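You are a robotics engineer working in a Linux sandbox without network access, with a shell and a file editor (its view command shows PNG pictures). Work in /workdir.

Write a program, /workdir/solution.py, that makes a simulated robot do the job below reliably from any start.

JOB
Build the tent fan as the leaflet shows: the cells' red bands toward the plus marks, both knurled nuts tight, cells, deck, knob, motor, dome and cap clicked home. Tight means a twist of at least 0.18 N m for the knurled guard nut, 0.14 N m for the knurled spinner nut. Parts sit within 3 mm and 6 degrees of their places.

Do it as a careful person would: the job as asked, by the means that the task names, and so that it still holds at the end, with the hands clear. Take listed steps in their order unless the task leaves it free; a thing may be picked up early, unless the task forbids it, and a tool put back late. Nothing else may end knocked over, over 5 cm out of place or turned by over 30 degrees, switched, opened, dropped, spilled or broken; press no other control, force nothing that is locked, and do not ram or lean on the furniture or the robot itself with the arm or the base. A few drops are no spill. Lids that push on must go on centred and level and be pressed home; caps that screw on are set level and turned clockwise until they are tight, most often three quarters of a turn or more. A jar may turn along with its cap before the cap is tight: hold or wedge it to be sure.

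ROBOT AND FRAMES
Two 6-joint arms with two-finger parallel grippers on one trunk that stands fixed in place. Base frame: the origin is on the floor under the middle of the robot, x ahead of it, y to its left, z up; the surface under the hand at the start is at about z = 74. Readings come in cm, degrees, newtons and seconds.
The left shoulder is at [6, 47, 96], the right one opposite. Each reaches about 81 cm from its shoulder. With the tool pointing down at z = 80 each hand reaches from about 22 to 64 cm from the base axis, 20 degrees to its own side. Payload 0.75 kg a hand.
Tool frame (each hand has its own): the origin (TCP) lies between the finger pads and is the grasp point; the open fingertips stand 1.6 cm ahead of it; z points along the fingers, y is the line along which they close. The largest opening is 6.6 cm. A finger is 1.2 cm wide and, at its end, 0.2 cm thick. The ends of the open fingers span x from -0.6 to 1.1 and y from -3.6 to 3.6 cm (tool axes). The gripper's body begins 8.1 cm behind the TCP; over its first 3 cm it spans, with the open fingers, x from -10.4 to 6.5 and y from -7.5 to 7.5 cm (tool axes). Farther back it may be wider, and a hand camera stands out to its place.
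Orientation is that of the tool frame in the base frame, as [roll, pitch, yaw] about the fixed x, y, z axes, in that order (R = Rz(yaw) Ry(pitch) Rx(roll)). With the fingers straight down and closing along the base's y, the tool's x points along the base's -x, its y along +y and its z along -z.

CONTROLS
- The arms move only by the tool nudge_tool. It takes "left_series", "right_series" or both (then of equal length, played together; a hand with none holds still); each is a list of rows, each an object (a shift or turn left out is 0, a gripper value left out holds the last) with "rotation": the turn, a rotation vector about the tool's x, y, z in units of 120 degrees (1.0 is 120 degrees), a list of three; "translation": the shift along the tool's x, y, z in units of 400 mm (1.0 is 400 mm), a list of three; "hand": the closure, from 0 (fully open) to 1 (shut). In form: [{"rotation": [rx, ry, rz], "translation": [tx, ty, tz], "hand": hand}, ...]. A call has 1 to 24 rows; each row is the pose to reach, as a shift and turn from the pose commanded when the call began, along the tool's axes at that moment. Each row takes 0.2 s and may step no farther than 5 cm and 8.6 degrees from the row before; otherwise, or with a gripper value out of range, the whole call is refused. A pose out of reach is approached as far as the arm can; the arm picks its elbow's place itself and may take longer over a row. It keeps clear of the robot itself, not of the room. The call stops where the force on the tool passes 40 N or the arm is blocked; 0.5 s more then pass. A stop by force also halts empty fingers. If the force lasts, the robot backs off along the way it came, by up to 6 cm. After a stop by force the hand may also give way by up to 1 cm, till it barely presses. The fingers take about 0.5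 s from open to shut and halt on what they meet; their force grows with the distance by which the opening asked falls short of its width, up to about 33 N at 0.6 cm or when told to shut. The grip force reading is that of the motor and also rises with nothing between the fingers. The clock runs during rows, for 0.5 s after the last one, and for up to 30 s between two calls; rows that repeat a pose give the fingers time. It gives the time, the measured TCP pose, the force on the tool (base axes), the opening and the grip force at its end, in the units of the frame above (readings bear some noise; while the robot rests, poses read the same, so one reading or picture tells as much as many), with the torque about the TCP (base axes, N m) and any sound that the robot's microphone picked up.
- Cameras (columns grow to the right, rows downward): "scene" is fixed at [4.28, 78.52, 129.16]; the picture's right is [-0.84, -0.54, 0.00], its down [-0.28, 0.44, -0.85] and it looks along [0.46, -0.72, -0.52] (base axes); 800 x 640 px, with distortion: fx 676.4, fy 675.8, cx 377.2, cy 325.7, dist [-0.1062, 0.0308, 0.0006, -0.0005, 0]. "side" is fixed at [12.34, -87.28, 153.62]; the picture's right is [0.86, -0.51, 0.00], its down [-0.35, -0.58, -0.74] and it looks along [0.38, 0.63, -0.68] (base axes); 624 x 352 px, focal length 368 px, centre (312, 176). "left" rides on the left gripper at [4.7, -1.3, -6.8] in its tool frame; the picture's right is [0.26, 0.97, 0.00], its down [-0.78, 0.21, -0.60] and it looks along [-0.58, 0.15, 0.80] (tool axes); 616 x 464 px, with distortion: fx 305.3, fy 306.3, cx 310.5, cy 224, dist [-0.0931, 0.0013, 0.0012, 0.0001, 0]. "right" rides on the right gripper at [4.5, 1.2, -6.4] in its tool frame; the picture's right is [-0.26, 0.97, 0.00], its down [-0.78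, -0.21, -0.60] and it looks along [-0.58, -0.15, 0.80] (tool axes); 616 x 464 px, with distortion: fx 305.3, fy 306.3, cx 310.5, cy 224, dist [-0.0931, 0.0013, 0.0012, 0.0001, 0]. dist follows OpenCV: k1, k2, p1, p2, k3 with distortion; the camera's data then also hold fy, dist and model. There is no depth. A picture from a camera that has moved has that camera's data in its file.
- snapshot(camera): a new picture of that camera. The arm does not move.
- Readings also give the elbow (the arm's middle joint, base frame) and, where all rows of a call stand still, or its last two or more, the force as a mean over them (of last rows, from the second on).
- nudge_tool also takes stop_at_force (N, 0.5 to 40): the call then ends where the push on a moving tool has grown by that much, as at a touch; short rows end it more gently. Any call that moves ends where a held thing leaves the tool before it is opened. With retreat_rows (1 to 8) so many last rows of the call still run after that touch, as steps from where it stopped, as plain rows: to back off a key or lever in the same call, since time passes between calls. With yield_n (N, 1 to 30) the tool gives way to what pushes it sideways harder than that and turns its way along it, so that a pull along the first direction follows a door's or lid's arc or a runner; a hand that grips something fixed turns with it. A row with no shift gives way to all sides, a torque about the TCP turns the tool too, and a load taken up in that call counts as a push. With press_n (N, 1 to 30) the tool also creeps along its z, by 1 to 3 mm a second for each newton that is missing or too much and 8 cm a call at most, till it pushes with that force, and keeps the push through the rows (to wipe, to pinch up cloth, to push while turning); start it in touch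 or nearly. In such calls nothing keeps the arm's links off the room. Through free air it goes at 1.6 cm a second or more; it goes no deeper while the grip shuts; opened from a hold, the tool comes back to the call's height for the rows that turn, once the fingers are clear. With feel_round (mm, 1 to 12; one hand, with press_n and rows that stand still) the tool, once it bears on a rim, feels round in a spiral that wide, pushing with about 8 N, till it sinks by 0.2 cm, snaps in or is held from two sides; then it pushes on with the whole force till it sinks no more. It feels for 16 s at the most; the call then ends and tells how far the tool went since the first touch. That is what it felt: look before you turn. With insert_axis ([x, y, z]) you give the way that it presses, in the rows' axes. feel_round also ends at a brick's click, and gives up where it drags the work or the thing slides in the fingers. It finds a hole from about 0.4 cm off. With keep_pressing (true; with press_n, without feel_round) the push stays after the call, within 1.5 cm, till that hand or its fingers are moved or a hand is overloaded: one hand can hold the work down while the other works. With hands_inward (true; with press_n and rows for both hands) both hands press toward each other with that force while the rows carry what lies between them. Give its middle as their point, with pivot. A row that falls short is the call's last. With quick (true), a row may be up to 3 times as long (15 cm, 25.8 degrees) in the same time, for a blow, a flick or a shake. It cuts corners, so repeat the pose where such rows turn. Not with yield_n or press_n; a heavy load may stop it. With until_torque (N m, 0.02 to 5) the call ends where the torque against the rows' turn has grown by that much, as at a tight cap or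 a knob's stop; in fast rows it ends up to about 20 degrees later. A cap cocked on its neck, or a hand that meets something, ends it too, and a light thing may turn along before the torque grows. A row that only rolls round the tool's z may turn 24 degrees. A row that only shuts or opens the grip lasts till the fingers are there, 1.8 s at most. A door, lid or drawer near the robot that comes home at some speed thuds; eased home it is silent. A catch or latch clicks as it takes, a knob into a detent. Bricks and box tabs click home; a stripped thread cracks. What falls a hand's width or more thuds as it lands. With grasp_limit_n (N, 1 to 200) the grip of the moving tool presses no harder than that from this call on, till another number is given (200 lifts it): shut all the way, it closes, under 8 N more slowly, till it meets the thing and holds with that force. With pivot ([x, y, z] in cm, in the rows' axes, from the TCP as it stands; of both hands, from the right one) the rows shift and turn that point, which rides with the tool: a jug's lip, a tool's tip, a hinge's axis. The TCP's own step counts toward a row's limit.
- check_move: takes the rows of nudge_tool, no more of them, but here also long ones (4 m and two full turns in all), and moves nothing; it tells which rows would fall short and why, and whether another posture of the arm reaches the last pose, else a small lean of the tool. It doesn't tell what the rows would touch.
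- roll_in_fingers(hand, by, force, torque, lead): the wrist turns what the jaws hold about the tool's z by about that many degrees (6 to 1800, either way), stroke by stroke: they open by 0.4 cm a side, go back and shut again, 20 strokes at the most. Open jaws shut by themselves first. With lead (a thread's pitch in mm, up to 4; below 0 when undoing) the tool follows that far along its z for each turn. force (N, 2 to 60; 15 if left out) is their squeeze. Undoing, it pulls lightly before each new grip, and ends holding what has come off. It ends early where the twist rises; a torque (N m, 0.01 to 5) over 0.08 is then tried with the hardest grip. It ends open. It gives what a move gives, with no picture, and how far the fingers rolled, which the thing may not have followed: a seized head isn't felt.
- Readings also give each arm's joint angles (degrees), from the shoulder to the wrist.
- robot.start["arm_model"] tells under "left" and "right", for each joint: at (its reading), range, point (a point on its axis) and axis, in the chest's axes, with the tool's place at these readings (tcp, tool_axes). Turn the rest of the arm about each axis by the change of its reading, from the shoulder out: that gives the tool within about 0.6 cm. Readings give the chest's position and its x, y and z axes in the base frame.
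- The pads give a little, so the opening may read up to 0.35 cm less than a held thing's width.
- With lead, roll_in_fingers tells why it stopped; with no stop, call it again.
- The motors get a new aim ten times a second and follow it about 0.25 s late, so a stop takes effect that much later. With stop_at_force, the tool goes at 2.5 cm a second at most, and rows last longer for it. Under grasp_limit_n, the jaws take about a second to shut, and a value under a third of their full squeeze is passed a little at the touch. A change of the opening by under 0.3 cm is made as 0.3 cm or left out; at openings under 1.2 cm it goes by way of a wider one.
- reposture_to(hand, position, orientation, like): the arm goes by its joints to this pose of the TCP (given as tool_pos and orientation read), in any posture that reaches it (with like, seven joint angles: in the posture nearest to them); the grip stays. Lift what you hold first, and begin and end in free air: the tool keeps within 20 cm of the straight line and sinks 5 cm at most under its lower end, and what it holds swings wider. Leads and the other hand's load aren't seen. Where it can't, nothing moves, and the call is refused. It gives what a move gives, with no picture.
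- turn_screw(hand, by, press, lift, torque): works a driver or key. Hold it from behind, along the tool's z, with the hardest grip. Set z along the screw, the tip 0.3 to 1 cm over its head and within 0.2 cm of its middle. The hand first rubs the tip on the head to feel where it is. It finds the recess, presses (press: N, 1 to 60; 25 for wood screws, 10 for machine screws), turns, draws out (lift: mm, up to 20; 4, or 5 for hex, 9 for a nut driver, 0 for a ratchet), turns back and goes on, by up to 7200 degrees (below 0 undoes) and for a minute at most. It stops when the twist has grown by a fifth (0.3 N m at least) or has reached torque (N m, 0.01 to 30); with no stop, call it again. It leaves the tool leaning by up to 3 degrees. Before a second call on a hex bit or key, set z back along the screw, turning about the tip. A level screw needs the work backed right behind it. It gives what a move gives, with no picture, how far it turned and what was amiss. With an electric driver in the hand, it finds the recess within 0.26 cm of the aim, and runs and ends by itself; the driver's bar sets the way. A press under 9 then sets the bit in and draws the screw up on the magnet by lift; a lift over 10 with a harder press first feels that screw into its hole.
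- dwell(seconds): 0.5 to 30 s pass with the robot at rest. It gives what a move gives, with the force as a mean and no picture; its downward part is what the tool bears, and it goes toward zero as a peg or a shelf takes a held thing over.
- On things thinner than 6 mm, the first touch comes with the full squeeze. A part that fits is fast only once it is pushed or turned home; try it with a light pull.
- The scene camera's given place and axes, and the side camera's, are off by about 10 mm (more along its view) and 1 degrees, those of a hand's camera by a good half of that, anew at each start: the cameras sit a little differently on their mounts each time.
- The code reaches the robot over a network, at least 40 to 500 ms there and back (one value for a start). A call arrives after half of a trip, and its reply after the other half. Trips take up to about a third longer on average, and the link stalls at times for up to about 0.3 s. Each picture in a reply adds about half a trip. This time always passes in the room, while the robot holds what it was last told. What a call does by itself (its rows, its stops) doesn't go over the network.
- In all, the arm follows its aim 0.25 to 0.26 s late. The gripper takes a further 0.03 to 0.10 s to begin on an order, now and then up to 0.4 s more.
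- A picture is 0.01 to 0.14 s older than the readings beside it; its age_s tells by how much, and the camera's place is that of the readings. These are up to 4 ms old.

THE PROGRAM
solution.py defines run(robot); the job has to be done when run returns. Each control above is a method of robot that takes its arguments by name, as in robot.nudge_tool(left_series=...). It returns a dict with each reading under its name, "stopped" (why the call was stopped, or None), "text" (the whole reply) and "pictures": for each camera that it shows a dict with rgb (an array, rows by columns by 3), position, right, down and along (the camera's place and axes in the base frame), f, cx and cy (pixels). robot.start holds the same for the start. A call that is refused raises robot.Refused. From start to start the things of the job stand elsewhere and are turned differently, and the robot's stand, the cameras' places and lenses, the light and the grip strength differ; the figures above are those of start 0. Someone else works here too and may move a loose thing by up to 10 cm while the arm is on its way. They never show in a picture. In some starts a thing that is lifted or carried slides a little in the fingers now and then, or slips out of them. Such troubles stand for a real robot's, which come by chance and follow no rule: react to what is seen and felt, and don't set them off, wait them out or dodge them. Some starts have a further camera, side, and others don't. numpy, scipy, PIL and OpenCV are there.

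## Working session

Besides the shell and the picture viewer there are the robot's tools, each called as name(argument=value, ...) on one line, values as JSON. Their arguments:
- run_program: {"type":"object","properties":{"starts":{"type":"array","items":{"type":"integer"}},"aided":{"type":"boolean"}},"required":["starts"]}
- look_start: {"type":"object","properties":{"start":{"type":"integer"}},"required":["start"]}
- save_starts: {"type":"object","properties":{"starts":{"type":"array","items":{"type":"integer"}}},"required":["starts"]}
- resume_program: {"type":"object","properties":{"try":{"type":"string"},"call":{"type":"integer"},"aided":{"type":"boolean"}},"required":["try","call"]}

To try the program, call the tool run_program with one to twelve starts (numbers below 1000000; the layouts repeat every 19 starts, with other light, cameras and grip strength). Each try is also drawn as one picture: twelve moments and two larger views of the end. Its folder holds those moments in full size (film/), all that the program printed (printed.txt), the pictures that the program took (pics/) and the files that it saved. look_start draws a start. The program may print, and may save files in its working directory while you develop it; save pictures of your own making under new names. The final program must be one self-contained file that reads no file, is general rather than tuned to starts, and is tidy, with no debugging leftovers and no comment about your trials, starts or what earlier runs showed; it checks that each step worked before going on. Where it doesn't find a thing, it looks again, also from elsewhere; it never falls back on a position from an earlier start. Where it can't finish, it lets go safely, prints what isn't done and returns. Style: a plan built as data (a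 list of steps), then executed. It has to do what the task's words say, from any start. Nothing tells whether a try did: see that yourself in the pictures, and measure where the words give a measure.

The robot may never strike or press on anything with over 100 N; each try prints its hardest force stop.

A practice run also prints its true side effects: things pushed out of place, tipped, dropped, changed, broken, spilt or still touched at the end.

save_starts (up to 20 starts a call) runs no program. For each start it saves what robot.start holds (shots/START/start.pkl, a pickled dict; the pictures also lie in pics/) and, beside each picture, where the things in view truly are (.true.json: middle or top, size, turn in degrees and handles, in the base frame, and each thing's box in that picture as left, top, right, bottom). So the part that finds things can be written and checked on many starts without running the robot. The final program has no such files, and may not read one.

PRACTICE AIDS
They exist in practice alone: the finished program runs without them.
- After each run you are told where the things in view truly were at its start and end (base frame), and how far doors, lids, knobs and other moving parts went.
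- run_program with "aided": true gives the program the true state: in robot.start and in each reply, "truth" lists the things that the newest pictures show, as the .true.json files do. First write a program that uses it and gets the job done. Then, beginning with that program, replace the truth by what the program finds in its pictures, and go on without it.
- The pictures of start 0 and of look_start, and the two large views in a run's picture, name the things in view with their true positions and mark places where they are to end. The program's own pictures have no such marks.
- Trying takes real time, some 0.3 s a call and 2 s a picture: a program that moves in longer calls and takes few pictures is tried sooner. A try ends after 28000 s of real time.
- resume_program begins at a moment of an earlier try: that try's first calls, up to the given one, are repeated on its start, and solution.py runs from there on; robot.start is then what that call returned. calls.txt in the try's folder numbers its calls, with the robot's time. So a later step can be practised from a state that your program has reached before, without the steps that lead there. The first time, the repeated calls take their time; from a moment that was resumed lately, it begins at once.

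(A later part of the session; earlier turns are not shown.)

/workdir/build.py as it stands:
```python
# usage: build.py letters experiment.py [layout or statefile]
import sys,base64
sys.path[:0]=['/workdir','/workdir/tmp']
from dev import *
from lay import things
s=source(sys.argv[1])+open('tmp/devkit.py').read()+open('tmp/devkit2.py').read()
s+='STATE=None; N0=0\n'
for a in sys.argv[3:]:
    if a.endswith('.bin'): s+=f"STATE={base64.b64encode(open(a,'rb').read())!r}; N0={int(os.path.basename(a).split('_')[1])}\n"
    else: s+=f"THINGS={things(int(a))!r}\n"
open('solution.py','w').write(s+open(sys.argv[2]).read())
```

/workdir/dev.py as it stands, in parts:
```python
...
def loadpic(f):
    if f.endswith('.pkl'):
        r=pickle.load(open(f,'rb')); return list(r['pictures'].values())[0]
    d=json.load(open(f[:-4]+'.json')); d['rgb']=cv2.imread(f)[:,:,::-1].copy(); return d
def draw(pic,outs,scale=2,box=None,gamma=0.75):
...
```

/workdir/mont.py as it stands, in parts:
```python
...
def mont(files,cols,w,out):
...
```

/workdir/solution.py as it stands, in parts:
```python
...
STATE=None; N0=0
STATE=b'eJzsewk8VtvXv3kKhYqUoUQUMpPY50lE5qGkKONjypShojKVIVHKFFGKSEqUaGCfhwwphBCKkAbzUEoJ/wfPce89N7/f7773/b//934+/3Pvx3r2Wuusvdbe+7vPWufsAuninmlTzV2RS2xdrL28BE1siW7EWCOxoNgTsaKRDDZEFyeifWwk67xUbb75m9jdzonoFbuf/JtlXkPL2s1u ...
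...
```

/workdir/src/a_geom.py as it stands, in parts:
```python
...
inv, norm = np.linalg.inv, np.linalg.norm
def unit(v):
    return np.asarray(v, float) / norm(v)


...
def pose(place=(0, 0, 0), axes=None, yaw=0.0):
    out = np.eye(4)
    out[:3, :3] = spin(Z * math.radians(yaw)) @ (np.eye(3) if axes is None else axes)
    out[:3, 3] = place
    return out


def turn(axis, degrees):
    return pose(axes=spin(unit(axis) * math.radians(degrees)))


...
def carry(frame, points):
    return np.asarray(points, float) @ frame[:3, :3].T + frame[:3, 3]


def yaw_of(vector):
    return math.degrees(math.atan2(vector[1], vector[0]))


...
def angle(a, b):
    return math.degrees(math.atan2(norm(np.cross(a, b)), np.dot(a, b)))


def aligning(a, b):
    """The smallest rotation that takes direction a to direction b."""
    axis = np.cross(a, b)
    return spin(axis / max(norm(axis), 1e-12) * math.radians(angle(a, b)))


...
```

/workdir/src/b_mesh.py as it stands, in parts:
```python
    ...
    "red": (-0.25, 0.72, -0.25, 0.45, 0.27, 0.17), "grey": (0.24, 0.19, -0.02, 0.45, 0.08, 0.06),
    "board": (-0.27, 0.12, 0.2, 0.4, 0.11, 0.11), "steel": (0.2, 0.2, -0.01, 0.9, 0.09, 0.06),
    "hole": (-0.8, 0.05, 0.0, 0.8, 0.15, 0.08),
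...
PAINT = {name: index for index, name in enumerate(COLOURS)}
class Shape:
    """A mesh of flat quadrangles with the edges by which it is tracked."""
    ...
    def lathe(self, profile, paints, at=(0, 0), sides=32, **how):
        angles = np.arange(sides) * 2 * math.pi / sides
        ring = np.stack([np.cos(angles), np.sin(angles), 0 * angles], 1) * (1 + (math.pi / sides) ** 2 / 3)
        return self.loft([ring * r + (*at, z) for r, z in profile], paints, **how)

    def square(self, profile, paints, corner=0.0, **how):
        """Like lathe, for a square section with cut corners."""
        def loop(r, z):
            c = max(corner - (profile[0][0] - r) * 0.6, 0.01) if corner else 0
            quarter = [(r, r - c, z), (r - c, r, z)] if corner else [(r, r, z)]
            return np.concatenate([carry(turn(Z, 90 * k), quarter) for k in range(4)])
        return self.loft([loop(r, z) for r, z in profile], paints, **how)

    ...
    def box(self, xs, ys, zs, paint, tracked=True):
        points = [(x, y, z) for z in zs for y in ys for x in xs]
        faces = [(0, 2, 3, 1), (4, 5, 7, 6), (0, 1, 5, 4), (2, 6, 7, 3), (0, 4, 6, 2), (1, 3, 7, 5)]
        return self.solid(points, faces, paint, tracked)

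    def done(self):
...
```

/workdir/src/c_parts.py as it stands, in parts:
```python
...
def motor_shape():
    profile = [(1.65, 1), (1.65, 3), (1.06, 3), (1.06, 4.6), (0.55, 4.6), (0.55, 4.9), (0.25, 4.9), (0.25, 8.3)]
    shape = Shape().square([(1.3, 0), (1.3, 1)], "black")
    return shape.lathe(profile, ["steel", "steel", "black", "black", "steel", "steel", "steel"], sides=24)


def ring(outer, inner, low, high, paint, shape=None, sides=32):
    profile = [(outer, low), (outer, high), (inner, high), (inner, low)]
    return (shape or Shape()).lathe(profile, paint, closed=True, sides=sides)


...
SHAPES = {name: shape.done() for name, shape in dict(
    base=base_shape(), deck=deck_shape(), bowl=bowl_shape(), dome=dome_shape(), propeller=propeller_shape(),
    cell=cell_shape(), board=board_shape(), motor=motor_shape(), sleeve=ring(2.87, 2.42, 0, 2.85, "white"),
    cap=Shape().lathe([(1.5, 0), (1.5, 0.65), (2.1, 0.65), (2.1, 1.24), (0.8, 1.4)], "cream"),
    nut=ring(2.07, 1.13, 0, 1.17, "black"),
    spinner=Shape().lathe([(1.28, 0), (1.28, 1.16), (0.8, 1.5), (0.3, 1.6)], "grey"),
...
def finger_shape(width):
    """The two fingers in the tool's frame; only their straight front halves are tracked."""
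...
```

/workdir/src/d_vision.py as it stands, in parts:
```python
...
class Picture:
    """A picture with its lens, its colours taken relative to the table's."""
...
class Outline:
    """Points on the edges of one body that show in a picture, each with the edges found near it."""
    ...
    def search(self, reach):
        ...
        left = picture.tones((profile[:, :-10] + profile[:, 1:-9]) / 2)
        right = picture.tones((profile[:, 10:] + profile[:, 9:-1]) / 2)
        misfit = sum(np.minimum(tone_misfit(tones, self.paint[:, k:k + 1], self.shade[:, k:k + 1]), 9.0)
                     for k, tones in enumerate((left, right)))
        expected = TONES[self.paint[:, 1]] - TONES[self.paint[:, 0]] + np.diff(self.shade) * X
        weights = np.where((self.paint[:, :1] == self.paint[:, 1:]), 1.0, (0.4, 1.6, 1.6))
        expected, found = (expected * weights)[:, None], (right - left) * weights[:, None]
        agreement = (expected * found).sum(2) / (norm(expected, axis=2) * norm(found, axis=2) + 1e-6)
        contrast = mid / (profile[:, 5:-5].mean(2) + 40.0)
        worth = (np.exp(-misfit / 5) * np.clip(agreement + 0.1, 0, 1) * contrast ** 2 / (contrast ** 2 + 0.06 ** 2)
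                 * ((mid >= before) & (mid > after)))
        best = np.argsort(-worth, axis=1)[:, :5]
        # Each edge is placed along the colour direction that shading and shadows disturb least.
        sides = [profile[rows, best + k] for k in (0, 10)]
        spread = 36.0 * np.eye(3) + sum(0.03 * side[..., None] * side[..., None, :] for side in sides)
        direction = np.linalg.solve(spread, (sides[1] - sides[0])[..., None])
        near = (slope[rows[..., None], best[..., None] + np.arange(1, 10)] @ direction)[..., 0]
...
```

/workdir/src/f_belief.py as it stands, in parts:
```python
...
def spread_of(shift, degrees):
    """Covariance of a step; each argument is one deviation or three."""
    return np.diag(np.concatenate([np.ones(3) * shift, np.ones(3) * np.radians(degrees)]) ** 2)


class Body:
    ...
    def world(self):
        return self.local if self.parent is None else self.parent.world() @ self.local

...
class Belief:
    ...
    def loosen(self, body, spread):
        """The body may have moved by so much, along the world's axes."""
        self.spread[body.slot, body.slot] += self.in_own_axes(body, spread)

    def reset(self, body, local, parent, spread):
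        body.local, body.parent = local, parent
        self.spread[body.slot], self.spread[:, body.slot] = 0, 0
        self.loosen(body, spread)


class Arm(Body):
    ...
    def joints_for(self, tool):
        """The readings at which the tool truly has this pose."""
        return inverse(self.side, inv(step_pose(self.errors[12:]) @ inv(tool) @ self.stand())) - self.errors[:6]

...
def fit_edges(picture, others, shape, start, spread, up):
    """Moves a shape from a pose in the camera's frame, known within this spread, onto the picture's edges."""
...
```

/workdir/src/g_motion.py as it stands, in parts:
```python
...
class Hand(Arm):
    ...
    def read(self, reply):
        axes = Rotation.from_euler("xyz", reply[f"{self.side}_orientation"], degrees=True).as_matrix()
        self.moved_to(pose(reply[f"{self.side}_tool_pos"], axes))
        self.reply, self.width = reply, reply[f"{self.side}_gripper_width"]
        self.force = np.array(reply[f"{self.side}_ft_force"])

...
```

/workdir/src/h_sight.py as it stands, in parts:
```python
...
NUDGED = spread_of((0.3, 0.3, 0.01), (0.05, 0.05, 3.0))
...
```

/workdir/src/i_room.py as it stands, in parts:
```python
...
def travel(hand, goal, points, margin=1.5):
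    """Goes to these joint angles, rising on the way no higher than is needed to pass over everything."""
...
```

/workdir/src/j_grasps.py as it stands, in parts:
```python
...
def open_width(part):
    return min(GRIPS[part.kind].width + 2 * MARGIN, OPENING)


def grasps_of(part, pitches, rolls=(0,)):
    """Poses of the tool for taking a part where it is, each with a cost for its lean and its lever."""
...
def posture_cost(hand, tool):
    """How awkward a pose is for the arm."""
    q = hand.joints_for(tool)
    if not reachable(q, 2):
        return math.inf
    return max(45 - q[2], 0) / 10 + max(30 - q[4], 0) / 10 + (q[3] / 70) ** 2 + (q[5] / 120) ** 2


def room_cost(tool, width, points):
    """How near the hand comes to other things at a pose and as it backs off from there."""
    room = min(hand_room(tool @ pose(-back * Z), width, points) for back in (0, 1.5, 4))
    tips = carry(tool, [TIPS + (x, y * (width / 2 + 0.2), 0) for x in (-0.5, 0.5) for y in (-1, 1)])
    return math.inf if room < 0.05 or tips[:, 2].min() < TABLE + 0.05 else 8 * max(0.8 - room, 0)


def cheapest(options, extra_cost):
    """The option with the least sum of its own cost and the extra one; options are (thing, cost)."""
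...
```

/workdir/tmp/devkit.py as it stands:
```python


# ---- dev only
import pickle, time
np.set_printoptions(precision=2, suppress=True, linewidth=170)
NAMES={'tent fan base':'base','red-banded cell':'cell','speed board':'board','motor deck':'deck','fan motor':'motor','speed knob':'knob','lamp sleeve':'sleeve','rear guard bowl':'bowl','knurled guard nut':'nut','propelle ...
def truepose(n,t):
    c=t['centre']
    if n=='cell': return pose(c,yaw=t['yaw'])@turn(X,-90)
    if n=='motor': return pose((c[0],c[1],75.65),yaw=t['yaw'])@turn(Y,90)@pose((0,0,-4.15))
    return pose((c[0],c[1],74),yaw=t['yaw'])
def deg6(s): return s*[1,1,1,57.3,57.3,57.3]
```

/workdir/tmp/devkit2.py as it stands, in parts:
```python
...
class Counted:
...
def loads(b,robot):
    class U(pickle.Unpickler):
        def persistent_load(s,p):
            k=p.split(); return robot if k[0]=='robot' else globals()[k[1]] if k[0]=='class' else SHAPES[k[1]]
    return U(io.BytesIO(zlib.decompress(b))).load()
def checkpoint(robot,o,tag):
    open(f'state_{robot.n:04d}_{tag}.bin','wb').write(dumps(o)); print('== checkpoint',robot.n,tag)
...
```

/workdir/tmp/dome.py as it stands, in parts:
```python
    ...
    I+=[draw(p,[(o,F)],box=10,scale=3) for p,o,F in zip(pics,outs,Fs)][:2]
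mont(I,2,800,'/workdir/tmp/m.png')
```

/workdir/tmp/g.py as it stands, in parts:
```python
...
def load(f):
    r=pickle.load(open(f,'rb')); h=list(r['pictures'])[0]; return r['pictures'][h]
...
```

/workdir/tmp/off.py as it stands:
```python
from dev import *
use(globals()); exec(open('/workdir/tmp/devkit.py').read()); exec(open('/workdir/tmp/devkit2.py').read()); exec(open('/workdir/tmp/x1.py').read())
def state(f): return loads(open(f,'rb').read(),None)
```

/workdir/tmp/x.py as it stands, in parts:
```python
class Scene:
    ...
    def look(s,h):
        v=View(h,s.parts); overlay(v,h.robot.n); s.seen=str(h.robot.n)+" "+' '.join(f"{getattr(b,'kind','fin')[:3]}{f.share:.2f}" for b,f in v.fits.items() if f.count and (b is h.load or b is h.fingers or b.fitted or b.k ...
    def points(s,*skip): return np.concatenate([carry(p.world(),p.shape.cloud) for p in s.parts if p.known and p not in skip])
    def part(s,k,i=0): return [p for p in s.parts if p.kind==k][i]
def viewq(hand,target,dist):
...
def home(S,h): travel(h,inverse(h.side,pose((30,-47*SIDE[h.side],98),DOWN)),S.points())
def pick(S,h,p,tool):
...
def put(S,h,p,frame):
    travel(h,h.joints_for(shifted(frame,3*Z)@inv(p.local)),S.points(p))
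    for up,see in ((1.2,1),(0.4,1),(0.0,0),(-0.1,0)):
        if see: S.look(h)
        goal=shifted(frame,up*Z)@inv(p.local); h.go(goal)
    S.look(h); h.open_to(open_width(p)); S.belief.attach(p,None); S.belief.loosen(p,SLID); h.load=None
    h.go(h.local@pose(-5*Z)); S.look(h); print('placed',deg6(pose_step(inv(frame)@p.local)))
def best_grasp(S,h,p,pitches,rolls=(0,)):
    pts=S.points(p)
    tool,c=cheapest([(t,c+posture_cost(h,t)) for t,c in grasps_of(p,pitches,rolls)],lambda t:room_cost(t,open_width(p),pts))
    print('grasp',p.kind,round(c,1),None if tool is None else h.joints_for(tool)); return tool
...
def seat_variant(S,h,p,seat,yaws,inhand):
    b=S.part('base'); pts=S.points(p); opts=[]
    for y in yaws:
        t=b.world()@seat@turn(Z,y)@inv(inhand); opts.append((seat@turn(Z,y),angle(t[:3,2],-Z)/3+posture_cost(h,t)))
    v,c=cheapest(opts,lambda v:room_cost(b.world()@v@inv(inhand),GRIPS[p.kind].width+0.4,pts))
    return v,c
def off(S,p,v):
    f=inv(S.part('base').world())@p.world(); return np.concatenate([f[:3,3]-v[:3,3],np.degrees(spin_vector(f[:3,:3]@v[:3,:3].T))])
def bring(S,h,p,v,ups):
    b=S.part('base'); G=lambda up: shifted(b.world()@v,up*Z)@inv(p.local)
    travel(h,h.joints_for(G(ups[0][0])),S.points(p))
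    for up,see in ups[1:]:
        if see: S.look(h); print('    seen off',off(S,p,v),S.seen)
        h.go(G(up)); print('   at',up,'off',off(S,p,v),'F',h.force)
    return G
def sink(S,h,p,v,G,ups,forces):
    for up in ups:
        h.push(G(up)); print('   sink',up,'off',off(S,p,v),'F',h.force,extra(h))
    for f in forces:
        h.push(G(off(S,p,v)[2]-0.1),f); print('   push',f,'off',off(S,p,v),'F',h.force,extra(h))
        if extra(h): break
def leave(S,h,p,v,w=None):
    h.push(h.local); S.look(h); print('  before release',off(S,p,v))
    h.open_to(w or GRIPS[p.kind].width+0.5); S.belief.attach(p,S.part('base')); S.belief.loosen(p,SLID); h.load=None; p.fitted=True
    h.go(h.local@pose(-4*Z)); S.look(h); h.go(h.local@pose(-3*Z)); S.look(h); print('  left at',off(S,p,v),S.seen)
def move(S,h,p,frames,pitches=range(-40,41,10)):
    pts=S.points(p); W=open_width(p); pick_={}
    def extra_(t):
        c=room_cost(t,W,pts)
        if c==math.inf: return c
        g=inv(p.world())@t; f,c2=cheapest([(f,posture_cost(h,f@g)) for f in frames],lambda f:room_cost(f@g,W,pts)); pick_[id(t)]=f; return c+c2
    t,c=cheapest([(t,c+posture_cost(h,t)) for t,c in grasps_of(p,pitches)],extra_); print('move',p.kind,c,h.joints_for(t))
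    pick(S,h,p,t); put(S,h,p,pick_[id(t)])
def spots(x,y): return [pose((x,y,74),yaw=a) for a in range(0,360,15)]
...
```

```bash
cd /workdir && cat >> tmp/x1.py <<'EOF'
def stand_up(S,h,p,places):
    pts=S.points(p); W=open_width(p); pick_={}
    def eased(f,g):
        d=(f@g)[:3,2]; over=min(max(angle(d,-Z)-47,0),12)
        if not over: return f,0
        side=unit(d*(1,1,0)); edge=f[:3,3]+1.3*side
        return pose(edge)@turn(np.cross(Z,side),over)@pose(-edge)@f,over/4
    def extra_(t):
        g=inv(p.world())@t
        if angle(g[:3,2],-Z)>66: return math.inf
        c=room_cost(t,W,pts)
        if c==math.inf: return c
        f,c2=cheapest([(f,c+posture_cost(h,f@g)) for f,c in (eased(f,g) for f in places)],lambda f:room_cost(f@g,W,pts)); pick_[id(t)]=f; return c+c2
    t,c=cheapest([(t,c+posture_cost(h,t)) for t,c in grasps_of(p,(-50,-45,-40,-35,35,40,45,50),(-15,0,15))],extra_); print('stand',c,h.joints_for(t),angle(t[:3,2],-Z),pick_[id(t)])
    return t,pick_[id(t)]
EOF
cat > tmp/x1b.py <<'EOF'
def run(robot):
    robot=Counted(robot,N0); S=loads(base64.b64decode(STATE),robot); L,R=S.hands['left'],S.hands['right']
    p=S.part('motor'); f=p.world(); e=carry(f,3*Z); e[2]=74
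    S.belief.reset(p,pose(e)@turn(np.cross(Z,f[:3,2]),16)@pose(-e)@f,None,spread_of(0.2,3))
    travel(L,viewq(L,p.world()[:3,3],20),S.points()); S.look(L);  print(p.world(),S.seen); S.belief.loosen(p,spread_of(0.1,2)); S.look(L);  print(p.world(),S.seen)
    t,f=stand_up(S,L,p,spots(38,18)+spots(30,26)+spots(44,22)); pick(S,L,p,t); put(S,L,p,f)
    S.belief.reset(p,pose((*carry(p.world(),0*Z)[:2],74),aligning(p.world()[:3,2],Z)@p.world()[:3,:3]),None,NUDGED); S.look(L); print(p.world(),S.seen)
    checkpoint(robot,S,'stood')
    t=best_grasp(S,L,p,[0]); pick(S,L,p,t)
    v,c=seat_variant(S,L,p,pose((0,0,3.35)),range(0,360,90),p.local); print(c)
    G=bring(S,L,p,v,[(4,0),(2.7,1),(1.9,1),(1.3,1)]); checkpoint(robot,S,'motor')
    sink(S,L,p,v,G,[1.0,0.8,0.6,0.4,0.2],[8,15,20,25,30])
    leave(S,L,p,v); checkpoint(robot,S,'motorin')
EOF
cat tmp/x1.py tmp/x1b.py > tmp/x.py; ./py build.py abcdefghij tmp/x.py runs/017_start12/state_0342*.bin
cat > tmp/t.py <<'EOF'
exec(open('/workdir/tmp/off.py').read())
S=state(glob.glob('runs/017_start12/state_0342*')[0]); L=h=S.hands['left']; p=S.part('motor'); f=p.world(); e=carry(f,3*Z); e[2]=74
S.belief.reset(p,pose(e)@turn(np.cross(Z,f[:3,2]),16)@pose(-e)@f,None,spread_of(0.2,3)); print(p.world())
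t,f=stand_up(S,L,p,spots(38,18)+spots(30,26)+spots(44,22)); print(f@inv(p.world())@t)
EOF
./py tmp/t.py
```

```text
[[ 0.16 -0.84 -0.53 38.86]
 [-0.22 -0.55  0.81 16.89]
 [-0.96 -0.01 -0.27 76.29]
 [ 0.    0.    0.    1.  ]]
stand 13.487751395490214 [ 34.    26.72 132.98 141.08  22.48  20.16] 39.99999999999999 [[ 0.25 -0.97  0.05 44.01]
 [ 0.94  0.26  0.2  22.03]
 [-0.21 -0.    0.98 74.27]
 [ 0.    0.    0.    1.  ]]
[[-0.15 -0.97  0.2  43.87]
 [-0.57  0.25  0.78 21.5 ]
 [-0.81 -0.   -0.59 77.49]
 [ 0.    0.    0.    1.  ]]
```

resume_program(try="017_start12", call=342)

```text
start 12: the program ran to its end; ended at 418 s after 65 calls; force stops 0; side effects: none; picture: runs/019_start12/film.png
truly, at the start (base frame, cm): tent fan base middle [41.9, -2.1, 75.5], turned -8.0 degrees; speed board middle [27.6, 18.7, 75.6], turned 25.0 degrees; lamp sleeve middle [31.7, 44.8, 75.4], turned -116.0 degrees; rear guard bowl middle [63.4, 43.5, 75.9], turned 95.0 degrees; propeller middle [44.6, -26.0, 75.2], turned 155.0 degrees; red-banded cell middle [27.5, 32.3, 74.9], turned -159.0 degrees; red-banded cell middle [30.6, 9.3, 74.9], turned -69.0 degrees; red-banded cell middle [41.1, 24.6, 74.9], turned -31.0 degrees; red-banded cell middle [38.9, 10.3, 74.9], turned 61.0 degrees; motor deck middle [55.8, 14.0, 74.9], turned 1.0 degrees; speed knob middle [52.3, 2.4, 74.7], turned 171.0 degrees; fan motor middle [53.6, 27.2, 75.6], turned -31.0 degrees; knurled guard nut middle [56.5, -6.5, 74.6], turned 51.0 degrees; knurled spinner nut middle [32.5, -28.1, 74.8], turned -92.0 degrees; domed guard middle [45.6, -47.0, 76.1], turned 147.0 degrees; hub cap middle [60.3, -18.8, 74.7], turned -172.0 degrees
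truly, at the end (base frame, cm): tent fan base middle [45.7, 39.4, 75.5], turned 20.0 degrees; lamp sleeve middle [31.7, 44.8, 75.4], turned -116.0 degrees; rear guard bowl middle [63.4, 43.5, 75.9], turned 95.0 degrees; propeller middle [44.6, -26.0, 75.2], turned 155.0 degrees; motor deck middle [45.7, 39.4, 77.5], turned 20.0 degrees; speed knob middle [51.2, 36.7, 78.2], turned -102.0 degrees; fan motor middle [45.7, 39.4, 81.6], turned -71.0 degrees; knurled guard nut middle [56.5, -6.5, 74.6], turned 51.0 degrees; knurled spinner nut middle [32.5, -28.1, 74.8], turned -92.0 degrees; domed guard middle [45.6, -47.0, 76.1], turned 147.0 degrees; hub cap middle [60.3, -18.8, 74.7], turned -172.0 degrees
[[ 0.12 -0.85 -0.52 38.98]
 [-0.27 -0.53  0.8  16.92]
 [-0.96  0.04 -0.29 76.08]
 [ 0.    0.    0.    1.  ]] 344 fin0.88 dec0.88 bas0.85
[[ 0.12 -0.84 -0.52 39.02]
 [-0.27 -0.53  0.8  16.95]
 [-0.96  0.04 -0.29 76.  ]
 [ 0.    0.    0.    1.  ]] 345 fin0.88 dec0.89 bas0.85
stand 13.52142996338138 [ 32.58  29.28 134.76 147.13  30.98  12.43] 45.0 [[-0.   -1.    0.01 44.  ]
 [ 0.98  0.    0.21 22.03]
 [-0.21  0.01  0.98 74.27]
 [ 0.    0.    0.    1.  ]]
  width 3.18
  inhand [ 0.06  0.04  0.14  0.6  -1.46  0.19] 358 fin0.89 mot0.80
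placed [-0.17 -0.    0.13 -0.03  0.36  0.  ]
[[-0.   -1.   -0.   44.01]
 [ 1.   -0.    0.   21.89]
 [ 0.    0.    1.   74.  ]
 [ 0.    0.    0.    1.  ]] 372 fin0.52 dec0.79 bas0.80 mot0.53
== checkpoint 372 stood
grasp motor 0.0 [32.95 37.36 92.53  1.19 50.4   3.1 ]
  width 3.15
  inhand [ 0.02 -0.02  0.09  0.05  0.07  0.47] 386 fin0.87 mot0.45 bas0.72
4.563017004436942
    seen off [-0.29 -0.11  3.99 -0.33  0.41  0.14] 388 fin0.87 mot0.46 dec0.90
   at 2.7 off [-0.01  0.03  2.84  0.05 -0.08 -0.1 ] F [1.4 0.4 1.2]
    seen off [-0.02  0.02  2.83  0.08 -0.1  -0.18] 390 fin0.86 mot0.47 dec0.90
   at 1.9 off [ 0.02  0.    1.88  0.01 -0.03 -0.04] F [ 0.6 -1.   1.8]
    seen off [ 0.03 -0.01  1.9   0.05  0.02 -0.11] 392 fin0.86 mot0.51 dec0.90 kno0.93
   at 1.3 off [-0.01 -0.01  1.33 -0.   -0.03 -0.08] F [ 0.9 -0.6  1.2]
== checkpoint 393 motor
   sink 1.0 off [-0.01  0.01  0.93  0.04  0.06 -0.09] F [ 0.3 -0.7  1.3] []
   sink 0.8 off [ 0.04  0.01  0.72 -0.01 -0.02  0.  ] F [ 1.  -0.3  1.7] []
   sink 0.6 off [ 0.03  0.05  0.5  -0.05  0.12  0.3 ] F [ 0.8 -0.6  1.7] []
   sink 0.4 off [ 0.06  0.04  0.37 -0.05  0.12  0.3 ] F [0.8 0.  1.5] []
   sink 0.2 off [ 0.1  -0.02  0.16 -0.11  0.03  0.29] F [ 1.4 -0.8  3.8] []
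   push 8 off [ 0.14 -0.01  0.11 -0.18 -0.28  0.48] F [ 1.  -0.1 17.8] []
   push 15 off [ 0.12  0.04  0.04 -0.13 -0.19  0.48] F [ 0.7  0.8 22.9] ['heard: snap']
  before release [ 0.09  0.04  0.07 -0.25 -0.12  0.39]
  left at [ 0.01  0.02 -0.12  0.08  1.9   1.72] 407 fin0.86 dec0.90 mot0.75 kno0.85
== checkpoint 407 motorin
```

```bash
cd /workdir && ls runs/019_start12/ | tr '\n' ' '; cat > tmp/ov.py <<'EOF'
# usage: ov.py run n1 n2 ... [-c x0 y0 x1 y1] [-w width] [-n cols]
import sys,glob,cv2,numpy as np
a=sys.argv[1:]; box=None; W=600; C=3
if '-c' in a: i=a.index('-c'); box=list(map(int,a[i+1:i+5])); a=a[:i]+a[i+5:]
if '-w' in a: i=a.index('-w'); W=int(a[i+1]); a=a[:i]+a[i+2:]
if '-n' in a: i=a.index('-n'); C=int(a[i+1]); a=a[:i]+a[i+2:]
d=glob.glob(f'/workdir/runs/{int(a[0]):03d}_*')[0] if a[0].isdigit() else a[0]; ims=[]
for n in a[1:]:
    im=cv2.imread(f'{d}/ov_{int(n):04d}.jpg')
    if box: im=im[box[1]:box[3],box[0]:box[2]].copy(); cv2.putText(im,n,(5,25),0,0.9,(0,255,255),2)
    ims.append(cv2.resize(im,(W,W*im.shape[0]//im.shape[1]),interpolation=cv2.INTER_AREA))
C=min(C,len(ims)); ims+=[0*ims[0]]*(-len(ims)%C)
cv2.imwrite('/workdir/tmp/m.png',np.vstack([np.hstack(ims[i:i+C]) for i in range(0,len(ims),C)]))
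EOF
./py tmp/ov.py 19 372 392 407 -c 250 100 950 700 -w 520
```

```text
calls.txt film film.png ov_0344.jpg ov_0345.jpg ov_0348.jpg ov_0350.jpg ov_0354.jpg ov_0356.jpg ov_0358.jpg ov_0362.jpg ov_0364.jpg ov_0368.jpg ov_0371.jpg ov_0372.jpg ov_0376.jpg ov_0378.jpg ov_0382.jpg ov_0384.jpg ov_0386.jpg ov_0388.jpg ov_0390.jpg ov_0392.jpg ov_0402.jpg ov_0405.jpg ov_0407.jpg pics printed.txt solution.py state_0372_stood.bin state_0393_motor.bin state_0407_motorin.bin 
```

View /workdir/tmp/m.png

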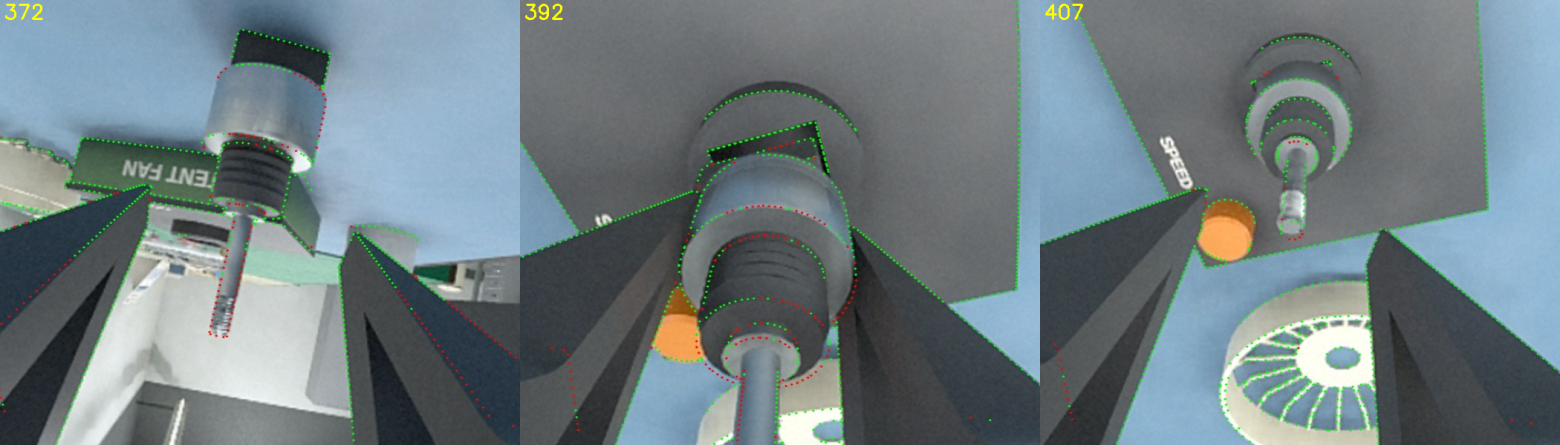

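```bash
cd /workdir && ls runs/019_start12/pics | tail -12 | tr '\n' ' '; cat >> tmp/devkit2.py <<'EOF'
_overlay=overlay
def overlay(v,n):
    _overlay(v,n); back=inv(v.hand.camera.world()); pic=dict(v.picture.__dict__); pic['rgb']=cv2.imencode('.png',pic['rgb'].astype(np.uint8))[1]
    pickle.dump(dict(pic=pic,cam=v.hand.camera.world(),width=v.hand.width,tool=back@v.hand.local,parts=[(p.kind,back@p.world(),v.fits[p].share if p in v.fits else None) for p in v.parts if p.known]),open(f'view_{n:04d}.pkl','wb'))
EOF
cat > tmp/t.py <<'EOF'
exec(open('/workdir/tmp/off.py').read())
ims=[]
for n,box in ((372,(200,50,320,215)),(386,(220,80,400,330)),(392,(220,80,400,330))):
    f=glob.glob(f'runs/019_start12/pics/*{n}*left.png'); print(f)
    if not f: continue
    im=cv2.imread(f[0])[box[1]:box[3],box[0]:box[2]]; im=(255*(im/255)**0.7).astype(np.uint8); ims.append(cv2.resize(im,(540,750),interpolation=cv2.INTER_CUBIC))
cv2.imwrite('tmp/m.png',np.hstack(ims))
EOF
./py tmp/t.py
```

```text
436_left.json 436_left.png 438_left.json 438_left.png 440_left.json 440_left.png 451_left.json 451_left.png 454_left.json 454_left.png 456_left.json 456_left.png []
[]
[]Traceback (most recent call last):
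  File "/workdir/tmp/t.py", line 7, in <module>
    cv2.imwrite('tmp/m.png',np.hstack(ims))
                            ~~~~~~~~~^^^^^
    return _nx.concatenate(arrs, 1, dtype=dtype, casting=casting)
           ~~~~~~~~~~~~~~~^^^^^^^^^^^^^^^^^^^^^^^^^^^^^^^^^^^^^^^
ValueError: need at least one array to concatenate
```

```bash
cd /workdir && ls runs/019_start12/pics | grep png | tr '\n' ' '; cat > tmp/t.py <<'EOF'
exec(open('/workdir/tmp/off.py').read())
ims=[]
F=sorted(glob.glob('runs/019_start12/pics/*left.png')); O=sorted(glob.glob('runs/019_start12/ov_*')); M={int(o[-8:-4]):f for o,f in zip(O[::-1],F[::-1])}
for n,box in ((372,(215,50,335,215)),(386,(210,80,390,330)),(392,(210,80,390,330))):
    im=cv2.imread(M[n])[box[1]:box[3],box[0]:box[2]]; im=(255*(im/255)**0.7).astype(np.uint8); ims.append(cv2.resize(im,(504,700),interpolation=cv2.INTER_CUBIC))
cv2.imwrite('tmp/m.png',np.hstack(ims))
EOF
./py tmp/t.py
```

```text
388_left.png 390_left.png 391_left.png 394_left.png 396_left.png 400_left.png 402_left.png 404_left.png 409_left.png 411_left.png 415_left.png 418_left.png 419_left.png 424_left.png 426_left.png 430_left.png 432_left.png 434_left.png 436_left.png 438_left.png 440_left.png 451_left.png 454_left.png 456_left.png 
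```

View /workdir/tmp/m.png

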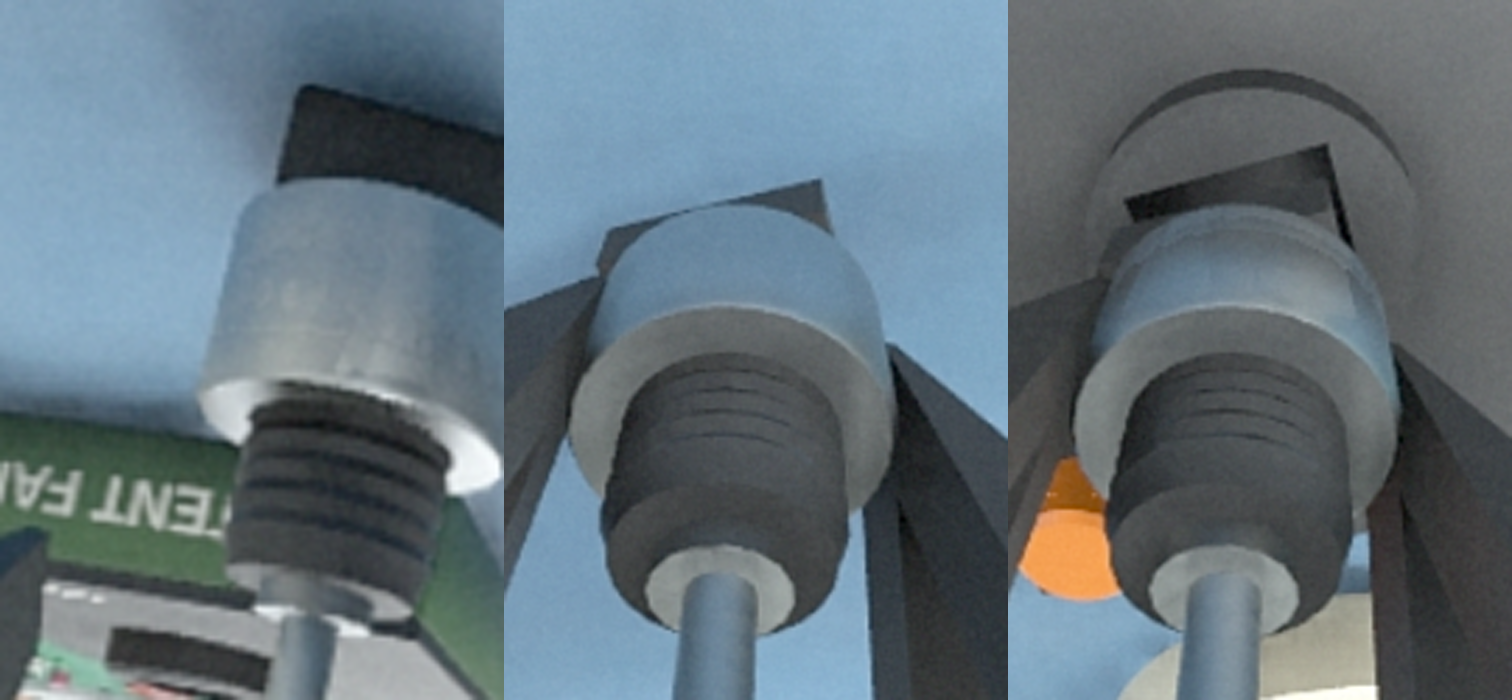

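```bash
cd /workdir && cat >> tmp/off.py <<'EOF'
def picof(run,n):
    F=sorted(glob.glob(f'/workdir/runs/{run}/pics/*left.png')); O=sorted(glob.glob(f'/workdir/runs/{run}/ov_*')); M={int(o[-8:-4]):f for o,f in zip(O[::-1],F[::-1])}
    return Picture(loadpic(M[n]))
def viewof(f):
    d=pickle.load(open(f,'rb')); p=Picture.__new__(Picture); p.__dict__.update(d['pic']); p.rgb=cv2.imdecode(p.rgb,1).astype(np.float32); d['pic']=p; return d
def case(f,kind):
    d=viewof(f); me=[x for x in d['parts'] if x[0]==kind][0]
    return [d['pic'],[(finger_shape(d['width']),d['tool'])]+[(SHAPES[k],fr) for k,fr,_ in (x for x in d['parts'] if x is not me)],me[1],d['cam'][2,:3]]
def refine(make,x,cases,steps=(0.08,0.04,0.02),spread=spread_of(0.06,1.0),free=None):
    x=np.array(x,float)
    def score(x,keep=False):
        sh=make(x).done(); fits=[fit_edges(c[0],c[1],sh,c[2],spread,c[3]) for c in cases]
        if keep:
            for c,f in zip(cases,fits): c[2]=f.frame
            print(x,np.array([f.share for f in fits]),flush=True)
        return np.mean([f.share for f in fits])
    for st in steps:
        best=score(x,True); best=score(x)
        for i in free or range(len(x)):
            for sg in (1,-1):
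                moved=False
                while True:
                    y=x.copy(); y[i]+=sg*st; s=score(y)
                    if s<=best+0.002: break
                    x,best,moved=y,s,True
                if moved: break
    score(x,True); return x
EOF
cat > tmp/t.py <<'EOF'
exec(open('/workdir/tmp/off.py').read())
cases=[]
for n,st in ((372,'0372_stood'),(392,'0393_motor'),(386,'0393_motor'),(407,'0407_motorin')):
    S=state(f'runs/019_start12/state_{st}.bin'); h=S.hands['left']; p=S.part('motor'); back=inv(h.camera.world())
    oth=[(finger_shape(h.width),back@h.local)]+[(q.shape,back@q.world()) for q in S.parts if q is not p and (n!=386)]
    cases.append([picof('019_start12',n),oth,back@p.world(),h.camera.world()[2,:3]])
def make(x):
    rc,z0,z1,rn,zn,rk,zk,rs,zs,sq=x
    profile = [(rc, z0), (rc, z1), (rn, z1), (rn, zn), (rk, zn), (rk, zk), (rs, zk), (rs, zs)]
    return Shape().square([(sq, 0), (sq, z0)], "black").lathe(profile, ["steel", "steel", "black", "black", "steel", "steel", "steel"], sides=24)
x=refine(make,[1.65,1,3,1.06,4.6,.55,4.9,.25,8.3,1.3],cases,steps=(0.1,0.05,0.05,0.025),spread=spread_of(0.1,2))
ims=[]
for c in cases:
    sh=make(x).done(); o=Outline(c[0],[(sh,c[2])]+c[1],0,c[3],3); ims.append(draw(c[0],[(o,c[2])],3,8))
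mont(ims,4,400,'tmp/m.png')
EOF
time ./py tmp/t.py
```

```text
[1.65 1.   3.   1.06 4.6  0.55 4.9  0.25 8.3  1.3 ] [0.53 0.49 0.44 0.76]
[1.65 1.   3.   1.06 4.7  0.55 4.9  0.25 8.3  1.3 ] [0.52 0.49 0.43 0.78]
[1.65 1.   3.   1.06 4.65 0.55 4.9  0.3  8.35 1.3 ] [0.55 0.55 0.48 0.78]
[1.65 1.   3.   1.11 4.65 0.6  4.9  0.3  8.35 1.3 ] [0.54 0.57 0.45 0.83]
[1.65 1.   3.   1.11 4.65 0.6  4.9  0.3  8.35 1.3 ] [0.54 0.58 0.46 0.83]
real	0m16.647s
user	0m15.955s
sys	0m0.292s
```

View /workdir/tmp/m.png

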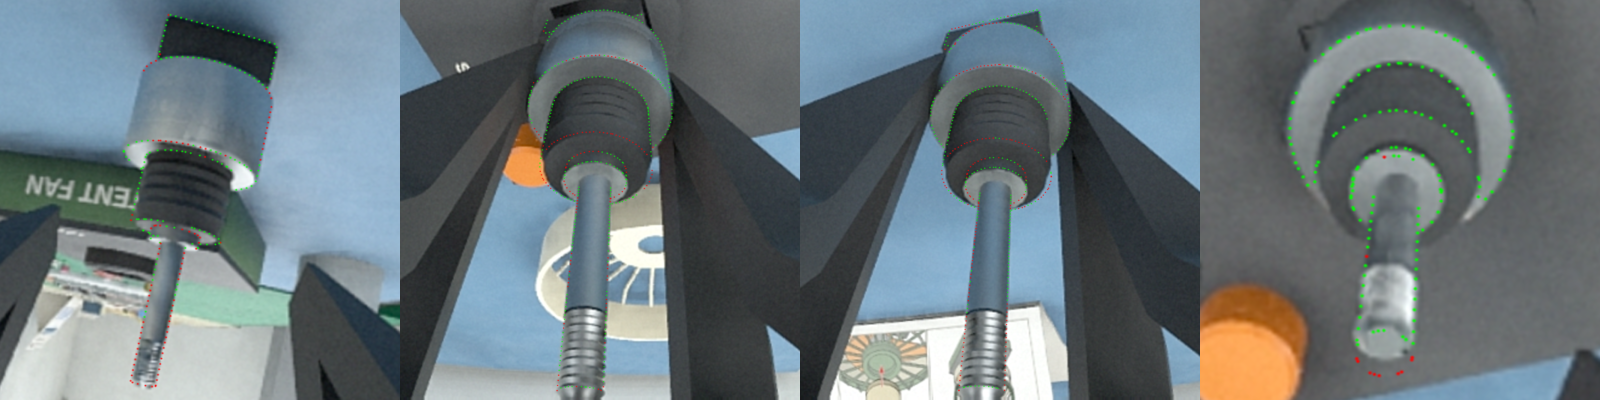

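```bash
cd /workdir && python3 - <<'EOF'
import re
f='src/b_mesh.py'; s=open(f).read()
s=s.replace('"steel": (0.2, 0.2, -0.01, 0.9, 0.09, 0.06)','"steel": (0.1, 0.13, -0.01, 0.9, 0.15, 0.06)'); open(f,'w').write(s)
f='src/d_vision.py'; s=open(f).read()
s=s.replace('''        contrast = mid /''','''        agreement[(self.paint == PAINT["steel"]).any(1) & (self.paint != PAINT["black"]).all(1)] = 0.7
        contrast = mid /'''); open(f,'w').write(s)
f='tmp/t.py'; s=open(f).read()
s=s.replace("rc,z0,z1,rn,zn,rk,zk,rs,zs,sq=x","rc,z0,z1,rn,zn,rk,zk,rs,zs,sq,zc,rc2=x").replace("(rn, zn), (rk, zn)","(rn, zc),(rc2,zn), (rk, zn)").replace('"black", "black",','"black", "black","black",').replace("[1.65,1,3,1.06,4.6,.55,4.9,.25,8.3,1.3]","[1.65,1,3,1.1,4.65,.58,4.9,.28,8.3,1.3,4.45,0.9]")
open(f,'w').write(s)
EOF
./py tmp/t.py
```

```text
[1.65 1.   3.   1.1  4.65 0.58 4.9  0.28 8.3  1.3  4.45 0.9 ] [0.78 0.68 0.67 0.87]
[1.65 1.   3.   1.1  4.75 0.58 4.9  0.28 8.3  1.3  4.45 0.8 ] [0.77 0.68 0.67 0.88]
[1.65 1.   3.   1.1  4.75 0.58 4.9  0.28 8.25 1.3  4.45 0.8 ] [0.75 0.69 0.67 0.89]
[1.65 1.   3.   1.1  4.75 0.58 4.9  0.28 8.25 1.3  4.4  0.8 ] [0.76 0.7  0.68 0.89]
[1.62 0.97 3.   1.1  4.75 0.6  4.98 0.31 8.25 1.28 4.4  0.8 ] [0.74 0.77 0.75 0.89]
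```

View /workdir/tmp/m.png

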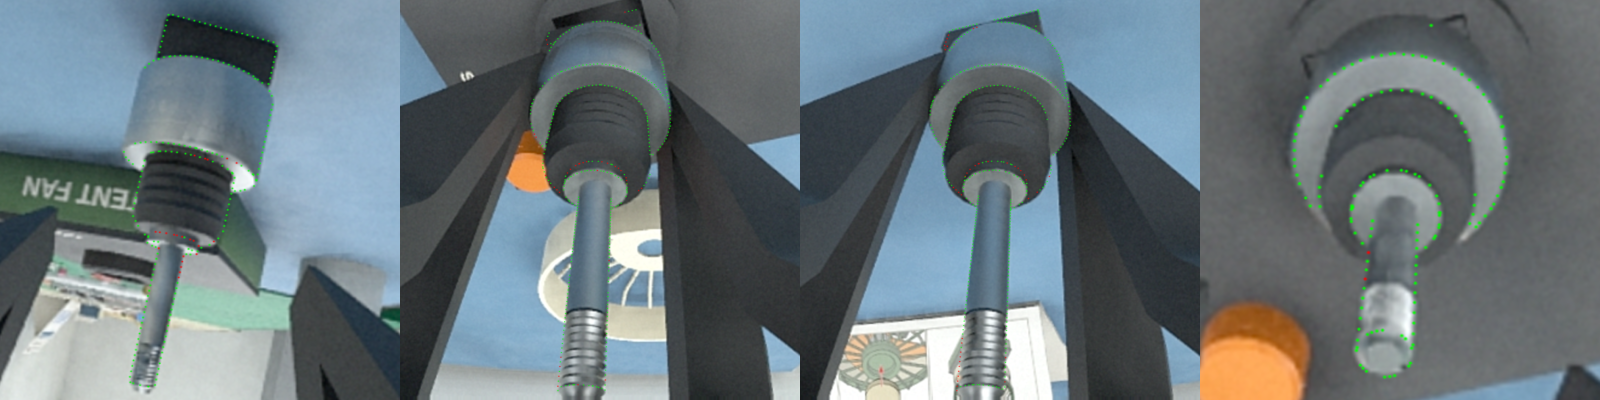

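```bash
cd /workdir && python3 - <<'EOF'
f='src/c_parts.py'; s=open(f).read()
a=s.index('    profile = [(1.65, 1)'); b=s.index('def ring(')
s=s[:a]+'''    profile = [(1.63, 1), (1.63, 3), (1.1, 3), (1.1, 4.4), (0.8, 4.7), (0.6, 4.7), (0.6, 4.95), (0.3, 4.95),
               (0.3, 8.1), (0.17, 8.3)]
    shape = Shape().square([(1.29, 0), (1.29, 1)], "black")
    return shape.lathe(profile, ["steel"] * 2 + ["black"] * 3 + ["steel"] * 4, sides=24)


'''+s[b:]
open(f,'w').write(s)
EOF
cat >> tmp/x1.py <<'EOF'
def nominal(S,p,v): S.belief.reset(p,v,S.part('base'),spread_of(0.02,(0.2,0.2,1))); p.fitted=True
def snapyaw(S,p,z,period=None):
    y=yaw_of((inv(S.part('base').world())@p.world())[:3,0]); return pose((0,0,z),yaw=y if not period else period*round(y/period))
EOF
cat > tmp/x1b.py <<'EOF'
def run(robot):
    robot=Counted(robot,N0); S=loads(base64.b64decode(STATE),robot); L,R=S.hands['left'],S.hands['right']
    p=S.part('motor'); nominal(S,p,snapyaw(S,p,3.4,90))
    p=S.part('sleeve'); t=best_grasp(S,L,p,[0]); pick(S,L,p,t)
    v,c=seat_variant(S,L,p,pose((0,0,3.4)),range(0,360,15),p.local); print(c)
    G=bring(S,L,p,v,[(9.5,0),(7,1),(4,1),(2.2,1),(1.3,1)])
    sink(S,L,p,v,G,[1.0,0.8,0.6,0.4,0.2,0.0],[5])
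    leave(S,L,p,v); checkpoint(robot,S,'sleevein')
    p=S.part('bowl'); t=best_grasp(S,L,p,[0]); pick(S,L,p,t)
    v,c=seat_variant(S,L,p,pose((0,0,6.4)),range(0,360,15),p.local); print(c)
    G=bring(S,L,p,v,[(7,0),(5.8,1),(4,1),(2.6,1),(2.0,1)]); checkpoint(robot,S,'bowl')
    sink(S,L,p,v,G,[1.7,1.4,1.1,0.8,0.5,0.25,0.0],[3])
    leave(S,L,p,v,1.6); checkpoint(robot,S,'bowlin')
    home(S,L); p=S.part('nut'); travel(R,viewq(R,p.world()[:3,3]+[-8,-10,0],33),S.points()); S.look(R);  print(S.seen); travel(R,viewq(R,p.world()[:3,3],22),S.points()); S.look(R); print(S.seen)
    move(S,R,p,spots(33,2)); home(S,R); checkpoint(robot,S,'nutover')
EOF
cat tmp/x1.py tmp/x1b.py > tmp/x.py; ./py build.py abcdefghij tmp/x.py runs/019_start12/state_0407*.bin
```

```text
(no output)
```

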